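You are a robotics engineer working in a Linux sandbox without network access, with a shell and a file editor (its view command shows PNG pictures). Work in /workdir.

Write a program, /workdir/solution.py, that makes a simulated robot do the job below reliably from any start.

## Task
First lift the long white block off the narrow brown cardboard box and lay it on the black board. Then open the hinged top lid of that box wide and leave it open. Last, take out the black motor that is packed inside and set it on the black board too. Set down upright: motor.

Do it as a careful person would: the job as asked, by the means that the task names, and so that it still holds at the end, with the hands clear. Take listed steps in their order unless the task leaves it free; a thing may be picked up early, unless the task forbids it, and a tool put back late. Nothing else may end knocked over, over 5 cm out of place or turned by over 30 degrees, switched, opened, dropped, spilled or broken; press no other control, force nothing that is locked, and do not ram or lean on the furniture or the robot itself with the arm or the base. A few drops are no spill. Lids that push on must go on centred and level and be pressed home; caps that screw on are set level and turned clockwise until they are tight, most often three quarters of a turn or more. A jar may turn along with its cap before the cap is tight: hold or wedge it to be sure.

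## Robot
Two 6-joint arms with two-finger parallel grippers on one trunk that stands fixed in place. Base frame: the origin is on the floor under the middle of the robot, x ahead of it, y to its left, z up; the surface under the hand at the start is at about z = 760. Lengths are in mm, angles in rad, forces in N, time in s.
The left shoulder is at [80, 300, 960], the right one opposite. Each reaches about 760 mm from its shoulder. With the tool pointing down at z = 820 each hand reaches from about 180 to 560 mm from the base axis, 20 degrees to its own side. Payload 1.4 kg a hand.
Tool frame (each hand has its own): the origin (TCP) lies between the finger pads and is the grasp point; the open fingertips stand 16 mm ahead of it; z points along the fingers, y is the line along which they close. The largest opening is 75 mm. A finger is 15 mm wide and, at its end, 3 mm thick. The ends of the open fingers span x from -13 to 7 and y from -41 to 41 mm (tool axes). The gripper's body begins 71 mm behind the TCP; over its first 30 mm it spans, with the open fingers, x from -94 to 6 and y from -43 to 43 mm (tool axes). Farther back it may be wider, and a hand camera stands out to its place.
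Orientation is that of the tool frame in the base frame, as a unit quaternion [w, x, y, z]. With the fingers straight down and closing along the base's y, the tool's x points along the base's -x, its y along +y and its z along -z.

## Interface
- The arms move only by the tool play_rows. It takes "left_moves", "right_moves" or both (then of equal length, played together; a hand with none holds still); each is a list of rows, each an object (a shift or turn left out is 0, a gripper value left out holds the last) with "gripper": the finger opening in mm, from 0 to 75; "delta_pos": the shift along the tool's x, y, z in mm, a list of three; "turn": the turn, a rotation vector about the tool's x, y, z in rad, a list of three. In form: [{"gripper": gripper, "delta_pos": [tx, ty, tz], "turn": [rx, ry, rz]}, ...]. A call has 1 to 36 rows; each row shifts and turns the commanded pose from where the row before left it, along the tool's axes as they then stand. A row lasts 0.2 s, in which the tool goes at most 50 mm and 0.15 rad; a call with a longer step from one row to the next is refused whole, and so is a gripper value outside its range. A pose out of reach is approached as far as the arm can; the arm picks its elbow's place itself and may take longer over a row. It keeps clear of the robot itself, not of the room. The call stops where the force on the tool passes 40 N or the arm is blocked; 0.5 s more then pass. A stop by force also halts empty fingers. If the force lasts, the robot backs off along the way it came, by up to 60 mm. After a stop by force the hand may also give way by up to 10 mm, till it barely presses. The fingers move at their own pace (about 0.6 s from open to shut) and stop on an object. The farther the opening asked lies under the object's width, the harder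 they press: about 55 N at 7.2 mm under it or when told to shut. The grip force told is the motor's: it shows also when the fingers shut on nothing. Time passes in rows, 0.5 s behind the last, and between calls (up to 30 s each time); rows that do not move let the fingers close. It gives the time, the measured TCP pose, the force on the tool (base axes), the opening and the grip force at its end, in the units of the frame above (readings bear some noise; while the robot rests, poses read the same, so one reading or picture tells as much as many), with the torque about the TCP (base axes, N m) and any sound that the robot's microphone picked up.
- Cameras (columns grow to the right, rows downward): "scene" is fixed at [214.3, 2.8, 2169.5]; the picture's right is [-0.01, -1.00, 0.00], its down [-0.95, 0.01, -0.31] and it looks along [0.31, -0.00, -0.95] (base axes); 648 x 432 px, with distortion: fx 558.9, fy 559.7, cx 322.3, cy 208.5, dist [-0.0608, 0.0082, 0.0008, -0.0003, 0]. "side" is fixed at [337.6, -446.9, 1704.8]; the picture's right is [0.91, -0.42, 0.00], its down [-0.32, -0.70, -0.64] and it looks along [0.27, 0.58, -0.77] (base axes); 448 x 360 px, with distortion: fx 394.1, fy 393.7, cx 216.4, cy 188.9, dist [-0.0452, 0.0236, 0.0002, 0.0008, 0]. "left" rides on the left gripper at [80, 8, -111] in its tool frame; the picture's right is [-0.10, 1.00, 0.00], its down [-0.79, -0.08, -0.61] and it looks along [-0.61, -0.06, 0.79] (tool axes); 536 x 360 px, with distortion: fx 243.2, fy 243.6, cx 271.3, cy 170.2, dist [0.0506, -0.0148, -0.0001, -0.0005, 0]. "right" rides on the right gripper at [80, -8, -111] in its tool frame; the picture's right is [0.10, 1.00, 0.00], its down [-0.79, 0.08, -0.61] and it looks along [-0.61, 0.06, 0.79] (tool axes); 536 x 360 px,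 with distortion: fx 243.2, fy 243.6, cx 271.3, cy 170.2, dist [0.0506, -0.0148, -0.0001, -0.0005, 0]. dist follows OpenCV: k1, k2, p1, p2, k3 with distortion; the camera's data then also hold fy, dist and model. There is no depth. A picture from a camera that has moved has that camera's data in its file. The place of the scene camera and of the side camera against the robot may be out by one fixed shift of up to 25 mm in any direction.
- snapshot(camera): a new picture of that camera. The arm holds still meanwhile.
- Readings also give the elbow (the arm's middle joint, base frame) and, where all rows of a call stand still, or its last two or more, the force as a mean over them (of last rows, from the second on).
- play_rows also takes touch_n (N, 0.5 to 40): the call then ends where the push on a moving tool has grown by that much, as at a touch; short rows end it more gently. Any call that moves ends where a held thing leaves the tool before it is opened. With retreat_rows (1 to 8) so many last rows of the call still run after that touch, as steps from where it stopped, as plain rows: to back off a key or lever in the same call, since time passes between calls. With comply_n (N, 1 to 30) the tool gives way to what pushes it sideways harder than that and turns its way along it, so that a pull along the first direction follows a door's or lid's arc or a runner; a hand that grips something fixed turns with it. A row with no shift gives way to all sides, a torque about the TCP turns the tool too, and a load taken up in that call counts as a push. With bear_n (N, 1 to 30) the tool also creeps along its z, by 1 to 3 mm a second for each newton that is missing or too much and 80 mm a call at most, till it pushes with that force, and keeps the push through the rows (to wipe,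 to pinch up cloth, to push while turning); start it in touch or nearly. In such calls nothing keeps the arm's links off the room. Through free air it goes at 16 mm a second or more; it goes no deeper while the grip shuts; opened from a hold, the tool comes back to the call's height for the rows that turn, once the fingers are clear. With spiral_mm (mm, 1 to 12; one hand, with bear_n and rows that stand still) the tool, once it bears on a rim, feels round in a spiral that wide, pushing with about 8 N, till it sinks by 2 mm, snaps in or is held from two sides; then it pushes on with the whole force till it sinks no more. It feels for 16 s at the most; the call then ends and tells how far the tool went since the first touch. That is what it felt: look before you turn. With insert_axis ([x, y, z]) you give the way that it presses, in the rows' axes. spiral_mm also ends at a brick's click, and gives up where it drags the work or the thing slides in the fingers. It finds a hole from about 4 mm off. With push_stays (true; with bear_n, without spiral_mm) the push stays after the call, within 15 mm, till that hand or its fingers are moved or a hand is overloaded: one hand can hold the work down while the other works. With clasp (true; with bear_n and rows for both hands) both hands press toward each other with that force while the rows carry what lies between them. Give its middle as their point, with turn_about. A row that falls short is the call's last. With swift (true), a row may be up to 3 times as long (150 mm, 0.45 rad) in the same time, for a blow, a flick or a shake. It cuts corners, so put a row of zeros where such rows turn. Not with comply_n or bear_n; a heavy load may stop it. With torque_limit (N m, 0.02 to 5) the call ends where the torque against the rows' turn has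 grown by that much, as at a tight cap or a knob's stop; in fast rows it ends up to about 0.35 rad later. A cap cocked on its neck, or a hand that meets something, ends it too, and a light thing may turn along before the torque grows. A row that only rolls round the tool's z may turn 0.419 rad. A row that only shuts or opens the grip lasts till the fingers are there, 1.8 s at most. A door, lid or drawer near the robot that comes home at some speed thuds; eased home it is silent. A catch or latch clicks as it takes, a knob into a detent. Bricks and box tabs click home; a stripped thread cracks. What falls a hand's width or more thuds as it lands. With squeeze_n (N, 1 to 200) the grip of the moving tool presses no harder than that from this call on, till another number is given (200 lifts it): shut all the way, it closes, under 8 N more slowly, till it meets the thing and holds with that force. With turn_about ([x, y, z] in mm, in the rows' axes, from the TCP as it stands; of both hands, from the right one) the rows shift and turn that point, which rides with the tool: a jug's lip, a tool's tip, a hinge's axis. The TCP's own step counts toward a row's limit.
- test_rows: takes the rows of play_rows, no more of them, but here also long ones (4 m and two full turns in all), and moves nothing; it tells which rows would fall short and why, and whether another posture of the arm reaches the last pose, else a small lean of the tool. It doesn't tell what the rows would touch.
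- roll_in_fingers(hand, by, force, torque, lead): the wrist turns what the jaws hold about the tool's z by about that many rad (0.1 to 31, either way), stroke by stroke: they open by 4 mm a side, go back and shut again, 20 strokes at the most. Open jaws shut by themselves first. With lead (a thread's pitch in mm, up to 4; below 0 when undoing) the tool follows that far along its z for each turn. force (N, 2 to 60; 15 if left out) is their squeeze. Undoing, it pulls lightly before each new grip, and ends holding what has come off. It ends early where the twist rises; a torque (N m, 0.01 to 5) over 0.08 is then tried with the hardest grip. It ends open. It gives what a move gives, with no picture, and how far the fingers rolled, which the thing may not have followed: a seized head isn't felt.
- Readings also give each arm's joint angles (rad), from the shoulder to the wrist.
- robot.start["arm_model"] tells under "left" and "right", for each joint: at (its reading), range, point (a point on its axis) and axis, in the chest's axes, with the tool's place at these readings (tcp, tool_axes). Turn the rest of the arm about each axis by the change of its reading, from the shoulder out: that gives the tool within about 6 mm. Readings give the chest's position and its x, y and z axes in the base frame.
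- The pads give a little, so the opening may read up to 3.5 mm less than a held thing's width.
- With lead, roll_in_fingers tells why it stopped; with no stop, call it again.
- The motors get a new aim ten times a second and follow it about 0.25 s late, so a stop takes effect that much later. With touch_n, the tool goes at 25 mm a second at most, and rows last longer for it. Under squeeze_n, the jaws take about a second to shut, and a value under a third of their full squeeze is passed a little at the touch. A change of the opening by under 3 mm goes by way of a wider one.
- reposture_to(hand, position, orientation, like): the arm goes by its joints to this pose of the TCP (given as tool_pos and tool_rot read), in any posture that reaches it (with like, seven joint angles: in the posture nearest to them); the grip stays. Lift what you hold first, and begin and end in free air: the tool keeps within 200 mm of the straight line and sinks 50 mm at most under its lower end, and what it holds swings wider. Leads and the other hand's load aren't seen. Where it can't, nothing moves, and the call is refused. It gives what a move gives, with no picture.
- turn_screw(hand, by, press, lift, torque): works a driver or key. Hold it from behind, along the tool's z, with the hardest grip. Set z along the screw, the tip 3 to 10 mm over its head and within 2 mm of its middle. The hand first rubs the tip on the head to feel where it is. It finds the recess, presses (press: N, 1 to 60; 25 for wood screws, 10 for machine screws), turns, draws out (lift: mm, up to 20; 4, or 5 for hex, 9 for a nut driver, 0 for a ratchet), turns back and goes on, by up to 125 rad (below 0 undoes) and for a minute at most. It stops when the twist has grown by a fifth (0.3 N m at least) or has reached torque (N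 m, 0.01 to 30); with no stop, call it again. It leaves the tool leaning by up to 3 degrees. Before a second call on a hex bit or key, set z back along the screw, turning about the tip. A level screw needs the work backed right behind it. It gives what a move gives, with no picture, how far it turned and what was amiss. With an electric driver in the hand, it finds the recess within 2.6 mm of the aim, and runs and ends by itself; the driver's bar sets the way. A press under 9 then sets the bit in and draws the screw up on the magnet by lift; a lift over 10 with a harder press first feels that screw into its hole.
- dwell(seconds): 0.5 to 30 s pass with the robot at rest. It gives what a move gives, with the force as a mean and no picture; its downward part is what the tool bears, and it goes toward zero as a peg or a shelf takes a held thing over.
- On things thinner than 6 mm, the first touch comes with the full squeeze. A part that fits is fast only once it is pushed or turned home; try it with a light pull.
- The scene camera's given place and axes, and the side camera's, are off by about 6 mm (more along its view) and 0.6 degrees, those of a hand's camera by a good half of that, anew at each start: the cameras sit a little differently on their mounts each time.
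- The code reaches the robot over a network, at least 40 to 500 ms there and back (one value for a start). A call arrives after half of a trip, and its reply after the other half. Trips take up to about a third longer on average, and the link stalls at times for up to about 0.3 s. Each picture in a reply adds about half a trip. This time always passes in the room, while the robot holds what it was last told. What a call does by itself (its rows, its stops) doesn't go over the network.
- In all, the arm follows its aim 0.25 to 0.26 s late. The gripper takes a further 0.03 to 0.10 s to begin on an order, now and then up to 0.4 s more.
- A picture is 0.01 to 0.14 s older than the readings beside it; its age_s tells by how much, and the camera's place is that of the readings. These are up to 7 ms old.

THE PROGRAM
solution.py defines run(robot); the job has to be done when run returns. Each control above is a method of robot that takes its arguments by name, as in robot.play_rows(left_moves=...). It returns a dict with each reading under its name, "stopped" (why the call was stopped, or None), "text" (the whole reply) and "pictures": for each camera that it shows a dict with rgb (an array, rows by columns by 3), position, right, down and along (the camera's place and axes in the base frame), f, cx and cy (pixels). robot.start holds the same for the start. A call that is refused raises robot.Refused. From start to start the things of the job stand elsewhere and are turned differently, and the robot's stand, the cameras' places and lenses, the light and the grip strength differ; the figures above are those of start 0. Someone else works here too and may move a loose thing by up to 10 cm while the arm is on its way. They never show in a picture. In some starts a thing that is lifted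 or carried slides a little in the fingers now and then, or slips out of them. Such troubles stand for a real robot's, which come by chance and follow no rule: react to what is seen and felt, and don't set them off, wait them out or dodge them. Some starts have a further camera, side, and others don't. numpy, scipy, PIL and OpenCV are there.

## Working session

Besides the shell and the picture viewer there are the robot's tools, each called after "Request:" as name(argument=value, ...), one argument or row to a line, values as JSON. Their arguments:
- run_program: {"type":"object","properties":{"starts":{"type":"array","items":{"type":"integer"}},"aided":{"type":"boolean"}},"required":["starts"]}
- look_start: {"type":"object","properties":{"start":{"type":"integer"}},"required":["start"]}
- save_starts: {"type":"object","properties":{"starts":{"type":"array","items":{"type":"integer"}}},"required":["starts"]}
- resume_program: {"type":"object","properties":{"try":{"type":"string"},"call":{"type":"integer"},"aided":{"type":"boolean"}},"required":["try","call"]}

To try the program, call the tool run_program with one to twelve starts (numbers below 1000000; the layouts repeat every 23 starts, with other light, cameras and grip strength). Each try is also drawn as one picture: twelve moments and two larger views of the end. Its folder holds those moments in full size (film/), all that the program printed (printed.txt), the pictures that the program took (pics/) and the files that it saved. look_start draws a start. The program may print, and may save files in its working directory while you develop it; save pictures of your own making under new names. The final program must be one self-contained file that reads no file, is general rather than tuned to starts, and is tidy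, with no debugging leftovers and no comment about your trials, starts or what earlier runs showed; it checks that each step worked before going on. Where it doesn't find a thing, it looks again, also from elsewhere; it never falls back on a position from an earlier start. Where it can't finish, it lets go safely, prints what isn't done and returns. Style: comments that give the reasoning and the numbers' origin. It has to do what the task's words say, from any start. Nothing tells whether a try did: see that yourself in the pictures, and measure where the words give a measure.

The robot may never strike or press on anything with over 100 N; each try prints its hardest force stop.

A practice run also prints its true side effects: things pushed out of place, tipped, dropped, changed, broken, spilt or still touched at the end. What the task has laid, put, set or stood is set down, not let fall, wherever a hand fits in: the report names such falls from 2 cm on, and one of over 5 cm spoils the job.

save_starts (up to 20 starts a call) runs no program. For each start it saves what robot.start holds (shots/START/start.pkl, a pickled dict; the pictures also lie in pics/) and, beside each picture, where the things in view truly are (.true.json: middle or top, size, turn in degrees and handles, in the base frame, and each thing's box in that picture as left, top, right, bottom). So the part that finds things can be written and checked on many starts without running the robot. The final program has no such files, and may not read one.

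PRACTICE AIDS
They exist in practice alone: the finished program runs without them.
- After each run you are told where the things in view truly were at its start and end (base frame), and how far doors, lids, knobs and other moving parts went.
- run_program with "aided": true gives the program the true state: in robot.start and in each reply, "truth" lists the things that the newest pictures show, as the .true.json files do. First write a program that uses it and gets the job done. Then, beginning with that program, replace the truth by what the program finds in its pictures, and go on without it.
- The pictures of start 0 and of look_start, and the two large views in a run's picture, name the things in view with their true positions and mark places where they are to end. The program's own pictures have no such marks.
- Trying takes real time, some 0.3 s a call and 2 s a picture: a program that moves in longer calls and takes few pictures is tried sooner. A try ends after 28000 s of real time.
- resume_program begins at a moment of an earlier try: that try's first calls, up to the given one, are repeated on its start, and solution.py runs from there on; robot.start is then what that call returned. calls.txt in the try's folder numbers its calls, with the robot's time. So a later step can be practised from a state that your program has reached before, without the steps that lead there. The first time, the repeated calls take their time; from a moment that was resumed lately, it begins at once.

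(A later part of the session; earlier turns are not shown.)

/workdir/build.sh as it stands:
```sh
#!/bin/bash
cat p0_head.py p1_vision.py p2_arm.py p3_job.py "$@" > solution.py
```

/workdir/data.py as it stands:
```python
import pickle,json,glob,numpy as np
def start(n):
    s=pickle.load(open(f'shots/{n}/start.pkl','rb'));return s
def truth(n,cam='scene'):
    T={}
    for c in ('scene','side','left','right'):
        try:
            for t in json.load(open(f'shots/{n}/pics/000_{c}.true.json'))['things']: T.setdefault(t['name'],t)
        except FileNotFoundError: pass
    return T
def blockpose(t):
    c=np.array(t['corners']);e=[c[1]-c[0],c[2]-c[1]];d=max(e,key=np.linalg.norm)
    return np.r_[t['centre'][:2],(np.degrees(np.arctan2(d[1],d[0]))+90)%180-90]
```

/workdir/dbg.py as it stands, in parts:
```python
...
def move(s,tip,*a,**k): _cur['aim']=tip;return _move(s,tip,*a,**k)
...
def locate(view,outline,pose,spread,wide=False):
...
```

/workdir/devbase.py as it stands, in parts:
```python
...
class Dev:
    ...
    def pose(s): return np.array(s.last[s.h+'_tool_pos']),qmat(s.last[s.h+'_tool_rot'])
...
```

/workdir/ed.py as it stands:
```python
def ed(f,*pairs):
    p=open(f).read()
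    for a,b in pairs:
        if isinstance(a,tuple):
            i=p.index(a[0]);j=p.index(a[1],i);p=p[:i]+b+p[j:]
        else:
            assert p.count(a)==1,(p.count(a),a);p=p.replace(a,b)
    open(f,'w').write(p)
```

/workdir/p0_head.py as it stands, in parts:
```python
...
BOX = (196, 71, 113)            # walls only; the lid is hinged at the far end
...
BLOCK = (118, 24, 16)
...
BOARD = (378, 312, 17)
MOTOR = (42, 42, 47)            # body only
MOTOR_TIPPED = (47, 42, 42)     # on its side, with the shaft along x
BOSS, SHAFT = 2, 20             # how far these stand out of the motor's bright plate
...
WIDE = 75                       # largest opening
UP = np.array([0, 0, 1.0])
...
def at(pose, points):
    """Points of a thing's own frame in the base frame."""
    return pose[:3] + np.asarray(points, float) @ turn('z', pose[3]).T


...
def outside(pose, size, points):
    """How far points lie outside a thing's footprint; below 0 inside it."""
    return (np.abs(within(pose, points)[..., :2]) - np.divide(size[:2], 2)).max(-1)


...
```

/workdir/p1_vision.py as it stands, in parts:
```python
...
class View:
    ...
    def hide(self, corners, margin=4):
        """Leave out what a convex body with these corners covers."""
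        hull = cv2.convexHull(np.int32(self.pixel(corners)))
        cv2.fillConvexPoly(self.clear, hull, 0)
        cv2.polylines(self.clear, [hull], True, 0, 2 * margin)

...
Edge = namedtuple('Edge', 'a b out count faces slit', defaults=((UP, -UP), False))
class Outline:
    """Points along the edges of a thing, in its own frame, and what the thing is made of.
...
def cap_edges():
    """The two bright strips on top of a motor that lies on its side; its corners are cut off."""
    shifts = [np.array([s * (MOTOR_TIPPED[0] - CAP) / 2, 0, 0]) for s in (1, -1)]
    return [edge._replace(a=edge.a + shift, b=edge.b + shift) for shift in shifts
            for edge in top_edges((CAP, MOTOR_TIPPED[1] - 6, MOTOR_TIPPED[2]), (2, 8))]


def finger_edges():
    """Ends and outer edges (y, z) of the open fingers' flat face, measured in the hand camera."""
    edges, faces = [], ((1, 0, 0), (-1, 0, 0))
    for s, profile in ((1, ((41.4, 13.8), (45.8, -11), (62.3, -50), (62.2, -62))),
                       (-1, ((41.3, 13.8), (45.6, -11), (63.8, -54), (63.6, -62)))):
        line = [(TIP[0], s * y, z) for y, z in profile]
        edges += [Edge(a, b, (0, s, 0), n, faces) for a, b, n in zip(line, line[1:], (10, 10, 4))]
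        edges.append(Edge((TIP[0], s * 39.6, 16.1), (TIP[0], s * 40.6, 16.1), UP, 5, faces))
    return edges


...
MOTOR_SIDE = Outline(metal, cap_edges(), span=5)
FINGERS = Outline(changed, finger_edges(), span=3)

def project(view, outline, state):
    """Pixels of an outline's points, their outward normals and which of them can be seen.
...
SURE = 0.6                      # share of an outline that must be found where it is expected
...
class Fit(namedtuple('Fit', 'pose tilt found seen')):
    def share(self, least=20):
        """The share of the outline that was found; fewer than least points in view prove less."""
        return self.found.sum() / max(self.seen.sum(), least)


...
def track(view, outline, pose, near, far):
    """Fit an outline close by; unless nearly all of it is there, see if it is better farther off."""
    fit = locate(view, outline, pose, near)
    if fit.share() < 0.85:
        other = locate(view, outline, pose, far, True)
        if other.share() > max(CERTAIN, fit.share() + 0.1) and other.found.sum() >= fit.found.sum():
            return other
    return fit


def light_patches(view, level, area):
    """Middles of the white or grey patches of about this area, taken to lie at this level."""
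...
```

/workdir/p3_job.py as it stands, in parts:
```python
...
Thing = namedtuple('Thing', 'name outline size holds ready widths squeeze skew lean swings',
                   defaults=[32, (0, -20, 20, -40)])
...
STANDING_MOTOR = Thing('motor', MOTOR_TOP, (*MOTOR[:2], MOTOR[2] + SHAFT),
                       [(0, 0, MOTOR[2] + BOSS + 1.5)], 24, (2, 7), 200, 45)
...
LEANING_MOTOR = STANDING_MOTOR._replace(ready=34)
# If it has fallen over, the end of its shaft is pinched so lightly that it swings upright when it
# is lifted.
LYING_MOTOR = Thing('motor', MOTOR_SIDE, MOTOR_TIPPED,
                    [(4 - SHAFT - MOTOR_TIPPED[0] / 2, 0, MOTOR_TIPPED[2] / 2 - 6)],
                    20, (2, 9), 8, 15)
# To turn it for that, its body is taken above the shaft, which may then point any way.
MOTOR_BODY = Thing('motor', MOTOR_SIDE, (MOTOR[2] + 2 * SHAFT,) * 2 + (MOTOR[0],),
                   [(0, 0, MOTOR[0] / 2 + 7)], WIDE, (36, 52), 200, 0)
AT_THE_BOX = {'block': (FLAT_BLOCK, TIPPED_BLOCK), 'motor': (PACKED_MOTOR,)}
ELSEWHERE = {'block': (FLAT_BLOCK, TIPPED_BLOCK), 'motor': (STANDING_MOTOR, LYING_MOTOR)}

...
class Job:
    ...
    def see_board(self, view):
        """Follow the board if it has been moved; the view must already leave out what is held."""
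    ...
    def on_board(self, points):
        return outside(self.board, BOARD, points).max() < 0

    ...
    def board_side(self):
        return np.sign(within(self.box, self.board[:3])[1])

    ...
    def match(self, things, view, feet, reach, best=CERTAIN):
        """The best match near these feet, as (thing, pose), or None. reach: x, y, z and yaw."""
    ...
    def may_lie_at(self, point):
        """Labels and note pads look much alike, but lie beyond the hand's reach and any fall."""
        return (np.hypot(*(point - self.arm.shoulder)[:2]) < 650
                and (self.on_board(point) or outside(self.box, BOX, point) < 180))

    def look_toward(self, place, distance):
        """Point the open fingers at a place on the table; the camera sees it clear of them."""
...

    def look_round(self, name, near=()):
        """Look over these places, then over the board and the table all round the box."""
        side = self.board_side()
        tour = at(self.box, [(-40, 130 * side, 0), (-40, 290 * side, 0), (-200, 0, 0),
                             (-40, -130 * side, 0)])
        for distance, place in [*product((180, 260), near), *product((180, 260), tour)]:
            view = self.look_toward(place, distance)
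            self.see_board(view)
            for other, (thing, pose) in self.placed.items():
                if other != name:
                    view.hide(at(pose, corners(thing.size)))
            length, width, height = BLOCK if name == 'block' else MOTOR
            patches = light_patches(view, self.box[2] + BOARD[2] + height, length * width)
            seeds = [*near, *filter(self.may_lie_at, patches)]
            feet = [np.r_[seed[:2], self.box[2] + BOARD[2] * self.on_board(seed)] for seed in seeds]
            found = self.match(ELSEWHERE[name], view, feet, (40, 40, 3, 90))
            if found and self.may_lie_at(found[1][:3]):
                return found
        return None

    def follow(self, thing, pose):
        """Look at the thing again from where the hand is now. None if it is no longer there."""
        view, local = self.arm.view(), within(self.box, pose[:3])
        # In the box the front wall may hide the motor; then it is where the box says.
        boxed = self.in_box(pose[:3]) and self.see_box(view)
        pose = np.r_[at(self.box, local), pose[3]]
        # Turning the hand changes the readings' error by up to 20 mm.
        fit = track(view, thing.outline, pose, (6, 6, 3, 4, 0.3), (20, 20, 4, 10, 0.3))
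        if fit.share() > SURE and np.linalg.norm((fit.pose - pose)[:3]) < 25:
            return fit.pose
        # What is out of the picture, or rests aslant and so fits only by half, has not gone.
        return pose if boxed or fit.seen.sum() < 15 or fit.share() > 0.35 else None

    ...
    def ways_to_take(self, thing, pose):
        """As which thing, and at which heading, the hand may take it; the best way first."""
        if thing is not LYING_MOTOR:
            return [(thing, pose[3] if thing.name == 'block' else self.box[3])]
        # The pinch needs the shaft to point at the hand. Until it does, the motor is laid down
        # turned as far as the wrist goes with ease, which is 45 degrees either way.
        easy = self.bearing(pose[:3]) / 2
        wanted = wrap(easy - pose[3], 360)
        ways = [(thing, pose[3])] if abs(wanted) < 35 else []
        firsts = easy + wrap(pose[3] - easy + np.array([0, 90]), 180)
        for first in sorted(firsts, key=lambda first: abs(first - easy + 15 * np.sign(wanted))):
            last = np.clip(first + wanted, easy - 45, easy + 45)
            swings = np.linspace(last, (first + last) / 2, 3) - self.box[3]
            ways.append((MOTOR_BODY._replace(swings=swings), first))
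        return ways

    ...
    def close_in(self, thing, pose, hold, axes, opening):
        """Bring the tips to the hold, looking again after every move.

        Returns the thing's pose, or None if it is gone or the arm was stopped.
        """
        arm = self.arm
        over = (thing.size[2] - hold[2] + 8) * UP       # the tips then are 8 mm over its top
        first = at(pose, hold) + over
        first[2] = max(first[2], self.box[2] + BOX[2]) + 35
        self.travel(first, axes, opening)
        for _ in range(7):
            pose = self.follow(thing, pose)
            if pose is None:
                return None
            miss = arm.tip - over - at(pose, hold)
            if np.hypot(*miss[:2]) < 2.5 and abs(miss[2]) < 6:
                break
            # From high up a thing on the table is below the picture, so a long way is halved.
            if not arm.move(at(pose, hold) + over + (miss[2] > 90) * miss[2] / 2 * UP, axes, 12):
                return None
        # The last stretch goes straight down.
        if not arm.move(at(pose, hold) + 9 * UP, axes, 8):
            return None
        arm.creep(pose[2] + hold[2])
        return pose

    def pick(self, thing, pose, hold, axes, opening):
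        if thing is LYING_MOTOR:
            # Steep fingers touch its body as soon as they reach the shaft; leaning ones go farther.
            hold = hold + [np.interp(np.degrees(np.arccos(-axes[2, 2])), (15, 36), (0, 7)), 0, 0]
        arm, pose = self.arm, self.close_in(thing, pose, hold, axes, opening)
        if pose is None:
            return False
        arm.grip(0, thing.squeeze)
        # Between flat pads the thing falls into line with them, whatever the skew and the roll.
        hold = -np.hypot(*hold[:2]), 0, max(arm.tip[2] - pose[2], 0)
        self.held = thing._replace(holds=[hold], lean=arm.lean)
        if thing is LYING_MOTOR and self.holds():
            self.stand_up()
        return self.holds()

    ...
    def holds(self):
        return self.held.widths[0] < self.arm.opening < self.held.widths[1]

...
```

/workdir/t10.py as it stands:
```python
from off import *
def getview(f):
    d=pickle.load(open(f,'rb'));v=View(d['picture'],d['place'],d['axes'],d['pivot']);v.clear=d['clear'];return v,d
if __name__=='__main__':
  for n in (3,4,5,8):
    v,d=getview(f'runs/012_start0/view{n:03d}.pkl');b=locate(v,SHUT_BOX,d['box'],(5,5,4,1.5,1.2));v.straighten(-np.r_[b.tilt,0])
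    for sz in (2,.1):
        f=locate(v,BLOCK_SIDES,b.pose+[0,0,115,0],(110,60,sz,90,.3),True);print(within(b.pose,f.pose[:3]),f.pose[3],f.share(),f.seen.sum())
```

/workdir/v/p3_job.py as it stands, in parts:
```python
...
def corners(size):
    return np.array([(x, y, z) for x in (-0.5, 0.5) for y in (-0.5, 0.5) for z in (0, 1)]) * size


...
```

View /workdir/v/a.png

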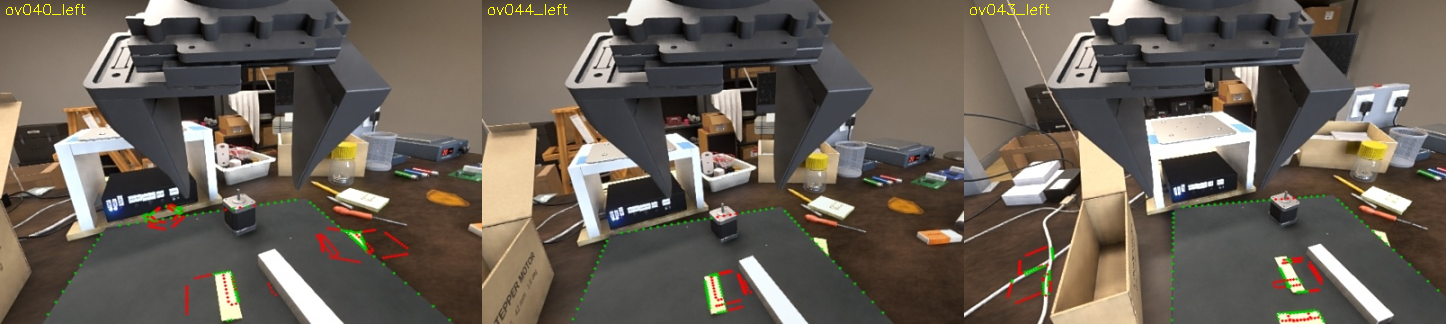

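```bash
cd /workdir; cat off.py | head -20; cat > t50.py <<'E'
from t10 import *
import re
def face_edges():
    x,y,z=-MOTOR_TIPPED[0]/2,MOTOR_TIPPED[1]/2,MOTOR_TIPPED[2]
    return [Edge((x,s*y,5),(x,s*y,z-5),(0,s,0),8) for s in (1,-1)]+[Edge((x,5-y,0),(x,y-5,0),-UP,8)]
F=Outline(metal,cap_edges()+face_edges(),span=5)
ims=[]
for run,ns,p0 in (('043_start1007',range(59,64),[349,-65,781,3]),('043_start1007',range(69,75),[376,-53,780,6]),('042_start1047',range(39,44),[601,16,773,-2]),('042_start1047',range(53,57),[615,19,773,-2]),('043_start1007',range(105,108),[558,-10,783,-24])):
    a=b=np.array(p0,float)
    for n in ns:
        v,d=getview(f'runs/{run}/view{n:03d}.pkl')
        fa=track(v,MOTOR_SIDE,a,(6,6,3,4,.3),(20,20,4,10,.3));fb=track(v,F,b,(6,6,3,4,.3),(20,20,4,10,.3))
        if fa.share()>SURE:a=fa.pose
        if fb.share()>SURE:b=fb.pose
        print(run,n,'tip',d['tip'].round(),fa.pose.round(1),'%.2f'%fa.share(),fb.pose.round(1),'%.2f'%fb.share(),fb.seen.sum())
    im=np.ascontiguousarray(v.rgb[:,:,::-1].astype(np.uint8));im=cv2.resize(im,None,fx=3,fy=3)
    px=project(v,F,np.r_[fb.pose,fb.tilt])[0]
    for q,s,g in zip(px,fb.seen,fb.found):
        if s: cv2.circle(im,tuple(np.int32(q*3+1)),2,(0,200,0) if g else (0,0,255),-1)
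    c=np.int32(px.mean(0)*3);ims.append(im[max(c[1]-230,0):max(c[1]-230,0)+400,c[0]-150:c[0]+150][::-1,::-1]);print()
cv2.imwrite('v/a.png',np.hstack(ims))
E
python3 t50.py
```

```text
from data import *
import time,sys,types
exec(open('p0_head.py').read()+open('p1_vision.py').read()+open('p2_arm.py').read())
np.set_printoptions(precision=1,suppress=True,linewidth=200)
class Fake:
    def __init__(s,n): s.start=start(n)
    def snapshot(s,camera): return s.r
def load(arm,f):
    r,l=pickle.load(open(f,'rb'));arm.robot.r=r;arm.reading=l;return arm.view()
def overlay(im,view,outline,fit):
    px,_,_=project(view,outline,np.r_[fit.pose,fit.tilt])
    for q,a,g in zip(px,fit.seen,fit.found):
        if a: cv2.circle(im,tuple(np.int32(q*16)),14,(0,200,0) if g else (0,0,255),-1,cv2.LINE_AA,4)
def bgr(v): return np.ascontiguousarray(v.rgb[:,:,::-1].astype(np.uint8))
043_start1007 59 tip [313. -68. 908.] [347.7 -70.6 778.1   5.3] 1.00 [347.7 -70.5 778.1   5.3] 0.83 58
043_start1007 60 tip [311. -74. 834.] [354.2 -66.9 778.6   7.1] 0.86 [345.2 -68.1 782.5   7.4] 0.77 43
043_start1007 61 tip [314. -74. 827.] [357.9 -68.  777.9   7.8] 0.85 [346.1 -66.8 782.6   8. ] 0.83 42
043_start1007 62 tip [319. -71. 825.] [360.2 -67.6 777.8   8.9] 0.90 [347.5 -66.3 782.9   7.6] 0.85 40
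043_start1007 63 tip [324. -73. 828.] [359.7 -67.7 777.8  10. ] 0.85 [347.  -66.6 783.7   7.1] 0.88 43

043_start1007 69 tip [339. -59. 913.] [367.7 -73.3 778.1   8. ] 1.00 [367.3 -73.1 778.6   7.6] 0.88 50
043_start1007 70 tip [333. -76. 829.] [374.  -72.2 778.2   9.3] 0.85 [362.6 -72.3 782.9   8.1] 0.72 40
043_start1007 71 tip [334. -75. 824.] [377.2 -71.6 777.7  10.3] 0.85 [363.8 -71.3 783.2   8.1] 0.80 41
043_start1007 72 tip [339. -81. 830.] [375.1 -69.3 778.6   6.4] 1.00 [363.6 -70.7 784.    8.8] 0.78 46
043_start1007 73 tip [339. -78. 826.] [376.6 -68.4 778.8   8.1] 0.85 [364.  -70.9 784.5   8.6] 0.86 43
043_start1007 74 tip [339. -75. 826.] [378.3 -68.1 778.3  10.2] 0.85 [365.1 -70.4 784.    8.4] 0.67 39

042_start1047 39 tip [545.  23. 904.] [604.6  17.8 773.9  -2.6] 1.00 [608.2  17.7 770.8  -2.7] 0.92 64
042_start1047 40 tip [560.  21. 823.] [599.8  18.  773.5  -2.6] 0.90 [607.8  17.  770.1  -2.4] 1.00 42
042_start1047 41 tip [557.  22. 817.] [598.8  18.1 774.5  -2.3] 0.80 [607.4  16.7 771.1  -1.3] 1.00 40
042_start1047 42 tip [553.  23. 813.] [597.7  18.1 774.9  -2.1] 0.80 [606.5  15.8 771.8  -0.8] 1.00 37
042_start1047 43 tip [555.  21. 823.] [596.4  18.2 775.2  -2.3] 0.90 [606.4  15.4 771.1  -0.2] 1.00 43

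042_start1047 53 tip [561.  27. 906.] [616.6  17.6 772.9  -3.4] 0.97 [620.9  16.4 769.1  -3.5] 0.95 64
042_start1047 54 tip [577.  17. 824.] [613.1  17.5 772.6  -3.7] 0.95 [621.4  16.8 769.3  -3.2] 1.00 46
042_start1047 55 tip [568.  24. 808.] [612.6  17.5 773.7  -3.6] 0.85 [621.4  16.7 771.1  -3.4] 1.00 35
042_start1047 56 tip [568.  22. 818.] [611.6  17.6 773.8  -3.5] 0.85 [621.   16.1 770.5  -3.4] 1.00 40

043_start1007 105 tip [522.   2. 916.] [559.9  -7.3 786.1 -23.8] 1.00 [559.9  -7.4 786.  -24.1] 0.97 61
043_start1007 106 tip [528.   7. 852.] [560.   -7.4 785.5 -23.2] 1.00 [560.   -7.6 785.5 -23.5] 1.00 54
043_start1007 107 tip [524.   9. 832.] [558.8  -6.9 786.2 -23.3] 0.90 [560.1  -8.1 785.5 -23.5] 1.00 42
```

View /workdir/v/a.png

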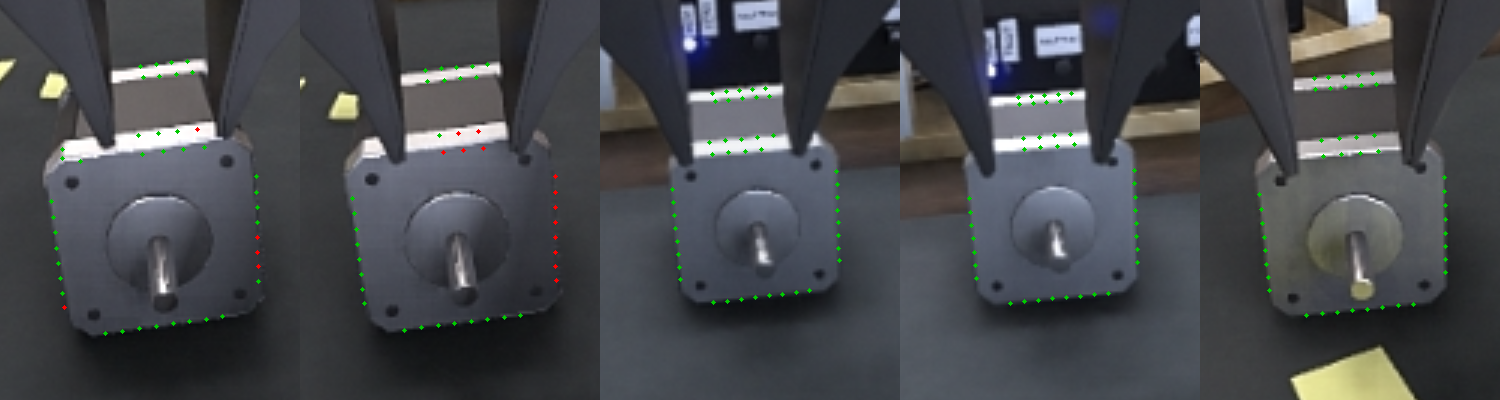

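```bash
cd /workdir; cat > e1.py <<'E'
from ed import ed
ed('p1_vision.py',
('''def finger_edges():''','''def face_edges():
    """Sides and lower edge of a lying motor's plate; their spacing tells how far off it is."""
    x, y, z = -MOTOR_TIPPED[0] / 2, MOTOR_TIPPED[1] / 2, MOTOR_TIPPED[2]
    return [Edge((x, 5 - y, 0), (x, y - 5, 0), -UP, 8),
            *(Edge((x, s * y, 5), (x, s * y, z - 5), (0, s, 0), 8) for s in (1, -1))]


def finger_edges():'''),
('''FINGERS = Outline''','''MOTOR_FACE = Outline(metal, cap_edges() + face_edges(), span=5)
FINGERS = Outline'''),
('''    """Fit an outline close by; unless nearly all of it is there, see if it is better farther off."""
    fit = locate(view, outline, pose, near)
    if fit.share() < 0.85:
''','''    """Fit an outline close by; if much of what is in view misses, try farther off."""
    fit = locate(view, outline, pose, near)
    if fit.share(8) < 0.85:
'''))
ed('p3_job.py',
('''# If it has fallen over, the end of its shaft is pinched so lightly that it swings upright when it
# is lifted.
LYING_MOTOR = Thing('motor', MOTOR_SIDE, MOTOR_TIPPED,
                    [(4 - SHAFT - MOTOR_TIPPED[0] / 2, 0, MOTOR_TIPPED[2] / 2 - 6)],
                    20, (2, 9), 8, 15)
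# To turn it for that, its body is taken above the shaft, which may then point any way.
MOTOR_BODY = Thing('motor', MOTOR_SIDE, (MOTOR[2] + 2 * SHAFT,) * 2 + (MOTOR[0],),
                   [(0, 0, MOTOR[0] / 2 + 7)], WIDE, (36, 52), 200, 0)
''','''# If it has fallen over, the end of its shaft is pinched so lightly that it swings upright when it
# is lifted.
MOTOR_SHAFT = Thing('motor', MOTOR_FACE, MOTOR_TIPPED,
                    [(4 - SHAFT - MOTOR_TIPPED[0] / 2, 0, MOTOR_TIPPED[2] / 2 - 6)],
                    20, (2, 9), 8, 15)
LYING_MOTOR = MOTOR_SHAFT._replace(outline=MOTOR_SIDE)
# To turn it for that, its body is taken above the shaft, which may then point any way.
MOTOR_BODY = Thing('motor', MOTOR_SIDE, (MOTOR[2] + 2 * SHAFT,) * 2 + (MOTOR[0],),
                   [(0, 0, MOTOR[0] / 2 + 7)], WIDE, (36, 52), 200, 0)
'''),
("'motor': (STANDING_MOTOR, LYING_MOTOR)}","'motor': (LYING_MOTOR, STANDING_MOTOR)}"),
("ways = [(thing, pose[3])] if abs(wanted)","ways = [(MOTOR_SHAFT, pose[3])] if abs(wanted)"),
("""        if thing is LYING_MOTOR:
            # Steep""","""        if thing is MOTOR_SHAFT:
            # Steep"""),
("(15, 36), (0, 7))","(15, 36), (0, 6))"),
("if thing is LYING_MOTOR and self.holds():","if thing is MOTOR_SHAFT and self.holds():"),
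(('    def look_round(self','    def follow('),'''    def look_for(self, name, place, distance, seeds):
        """One look toward a place, for something at these seeds or at any light patch."""
        view = self.look_toward(place, distance)
        self.see_board(view)
        for other, (thing, pose) in self.placed.items():
            if other != name:
                view.hide(at(pose, corners(thing.size)))
        length, width, height = BLOCK if name == 'block' else MOTOR
        patches = light_patches(view, self.box[2] + BOARD[2] + height, length * width)
        feet = [np.r_[seed[:2], self.box[2] + BOARD[2] * self.on_board(seed)]
                for seed in [*seeds, *filter(self.may_lie_at, patches)]]
        found = self.match(ELSEWHERE[name], view, feet, (40, 40, 3, 90))
        return found if found and self.may_lie_at(found[1][:3]) else None

    def look_round(self, name, near=()):
        """Look over these places, then over the board and the table all round the box."""
        side = self.board_side()
        tour = at(self.box, [(-40, 130 * side, 0), (-40, 290 * side, 0), (-200, 0, 0),
                             (-40, -130 * side, 0)])
        for distance, place in [*product((180, 260), near), *product((180, 260), tour)]:
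            found = self.look_for(name, place, distance, near)
            # From afar a label may pass for the thing, and a lying motor for a standing one.
            if found and np.hypot(*(found[1][:2] - place[:2])) > 70:
                found = self.look_for(name, found[1][:3], 180, [found[1][:3]])
            if found:
                return found
        return None

'''),
("""        # Turning the hand changes the readings' error by up to 20 mm.
        fit = track(view, thing.outline, pose, (6, 6, 3, 4, 0.3), (20, 20, 4, 10, 0.3))
        if fit.share() > SURE and np.linalg.norm((fit.pose - pose)[:3]) < 25:
""","""        # Turning the hand changes the readings' error by up to 20 mm, reaching far out by 30.
        reach = 20 if outside(self.box, BOX, pose[:3]) < 0 else 30
        fit = track(view, thing.outline, pose, (6, 6, 3, 4, 0.3), (reach, reach, 4, 10, 0.3))
        if fit.share() > SURE and np.linalg.norm((fit.pose - pose)[:3]) < 1.3 * reach:
"""),
("""            pose = self.follow(thing, pose)
            if pose is None:
                return None
            miss = arm.tip - over - at(pose, hold)
            if np.hypot(*miss[:2]) < 2.5 and abs(miss[2]) < 6:
                break
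            # From high up a thing on the table is below the picture, so a long way is halved.
            if not arm.move(at(pose, hold) + over + (miss[2] > 90) * miss[2] / 2 * UP, axes, 12):
                return None
""","""            # From high up a thing on the table is half out of the picture, so the hand goes on
            # without seeing it, but only half of the way.
            high = (arm.tip - over - at(pose, hold))[2] > 70
            seen = self.follow(thing, pose)
            if seen is None and not high:
                return None
            pose = pose if seen is None else seen
            miss = arm.tip - over - at(pose, hold)
            if np.hypot(*miss[:2]) < 2.5 and abs(miss[2]) < 6:
                break
            if not arm.move(at(pose, hold) + over + high * miss[2] / 2 * UP, axes, 12):
                return None
"""))
E
python3 e1.py; grep -n "def look_for" -B3 -A3 p3_job.py; grep -n "def follow" -B3 -A3 p3_job.py;  ./build.sh dbg.py x8.py; python3 -c "import solution"; grep -h -A3 "> pick" runs/043_start1006/log.txt | cut -c1-120
```

```text
297-        self.travel(tip, axes, WIDE)
298-        return self.arm.view()
299-
300:    def look_for(self, name, place, distance, seeds):
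301-        """One look toward a place, for something at these seeds or at any light patch."""
302-        view = self.look_toward(place, distance)
303-        self.see_board(view)
325-                return found
326-        return None
327-
328:    def follow(self, thing, pose):
329-        """Look at the thing again from where the hand is now. None if it is no longer there."""
330-        view, local = self.arm.view(), within(self.box, pose[:3])
331-        # In the box the front wall may hide the motor; then it is where the box says.
> pick block 44.0
   t21 mv 4 tip [601.7 154.9 931. ] aim [607.3 157.7 932.2] lean 37 bend 33 F [-8  2 -2] op 44.0  
  view 5 
     fit ['BLOCK_FLAT']  [621.1 159.4 872.    6. ] [0. 0.] 1.00 43
--
> pick motor 14.0
   t113 mv 4 tip [580.6 165.5 933. ] aim [583.  167.6 933. ] lean 35 bend 43 F [-7  1 -1] op 13.8  
   t114 mv 1 tip [584.8 167.8 907.9] aim [583.  167.6 907. ] lean 35 bend 47 F [ 0 -1  2] op 13.8  
  view 22 
--
> pick motor 75.0
   t160 mv 1 tip [482.4  52.8 931. ] aim [485.  53. 933.] lean 22 bend 37 F [-4  2 -3] op 75.0  
   t162 mv 10 tip [531.7  76.4 944.3] aim [533.3  79.  933. ] lean 33 bend 29 F [-11   8  -5] op 75.0  
   t163 mv 2 tip [544.6  76.6 907.3] aim [544.1  73.9 905. ] lean 33 bend 31 F [-12   5  -3] op 75.0  
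--
> pick motor 20.0
   t204 mv 3 tip [483.2  51.7 915.1] aim [486.   49.8 905. ] lean 32 bend 60 F [-2  2  0] op 19.6  
  view 36 
     fit ['MOTOR_SIDE']  [524.3  52.7 769.5   0.9] [0. 0.] 1.00 40
```

```bash
cd /workdir; sed -i 's/at(pose, hold))\[2\] > 70/at(pose, hold))[2] > 75/' p3_job.py; ./build.sh dbg.py x8.py
```

```text
(no output)
```

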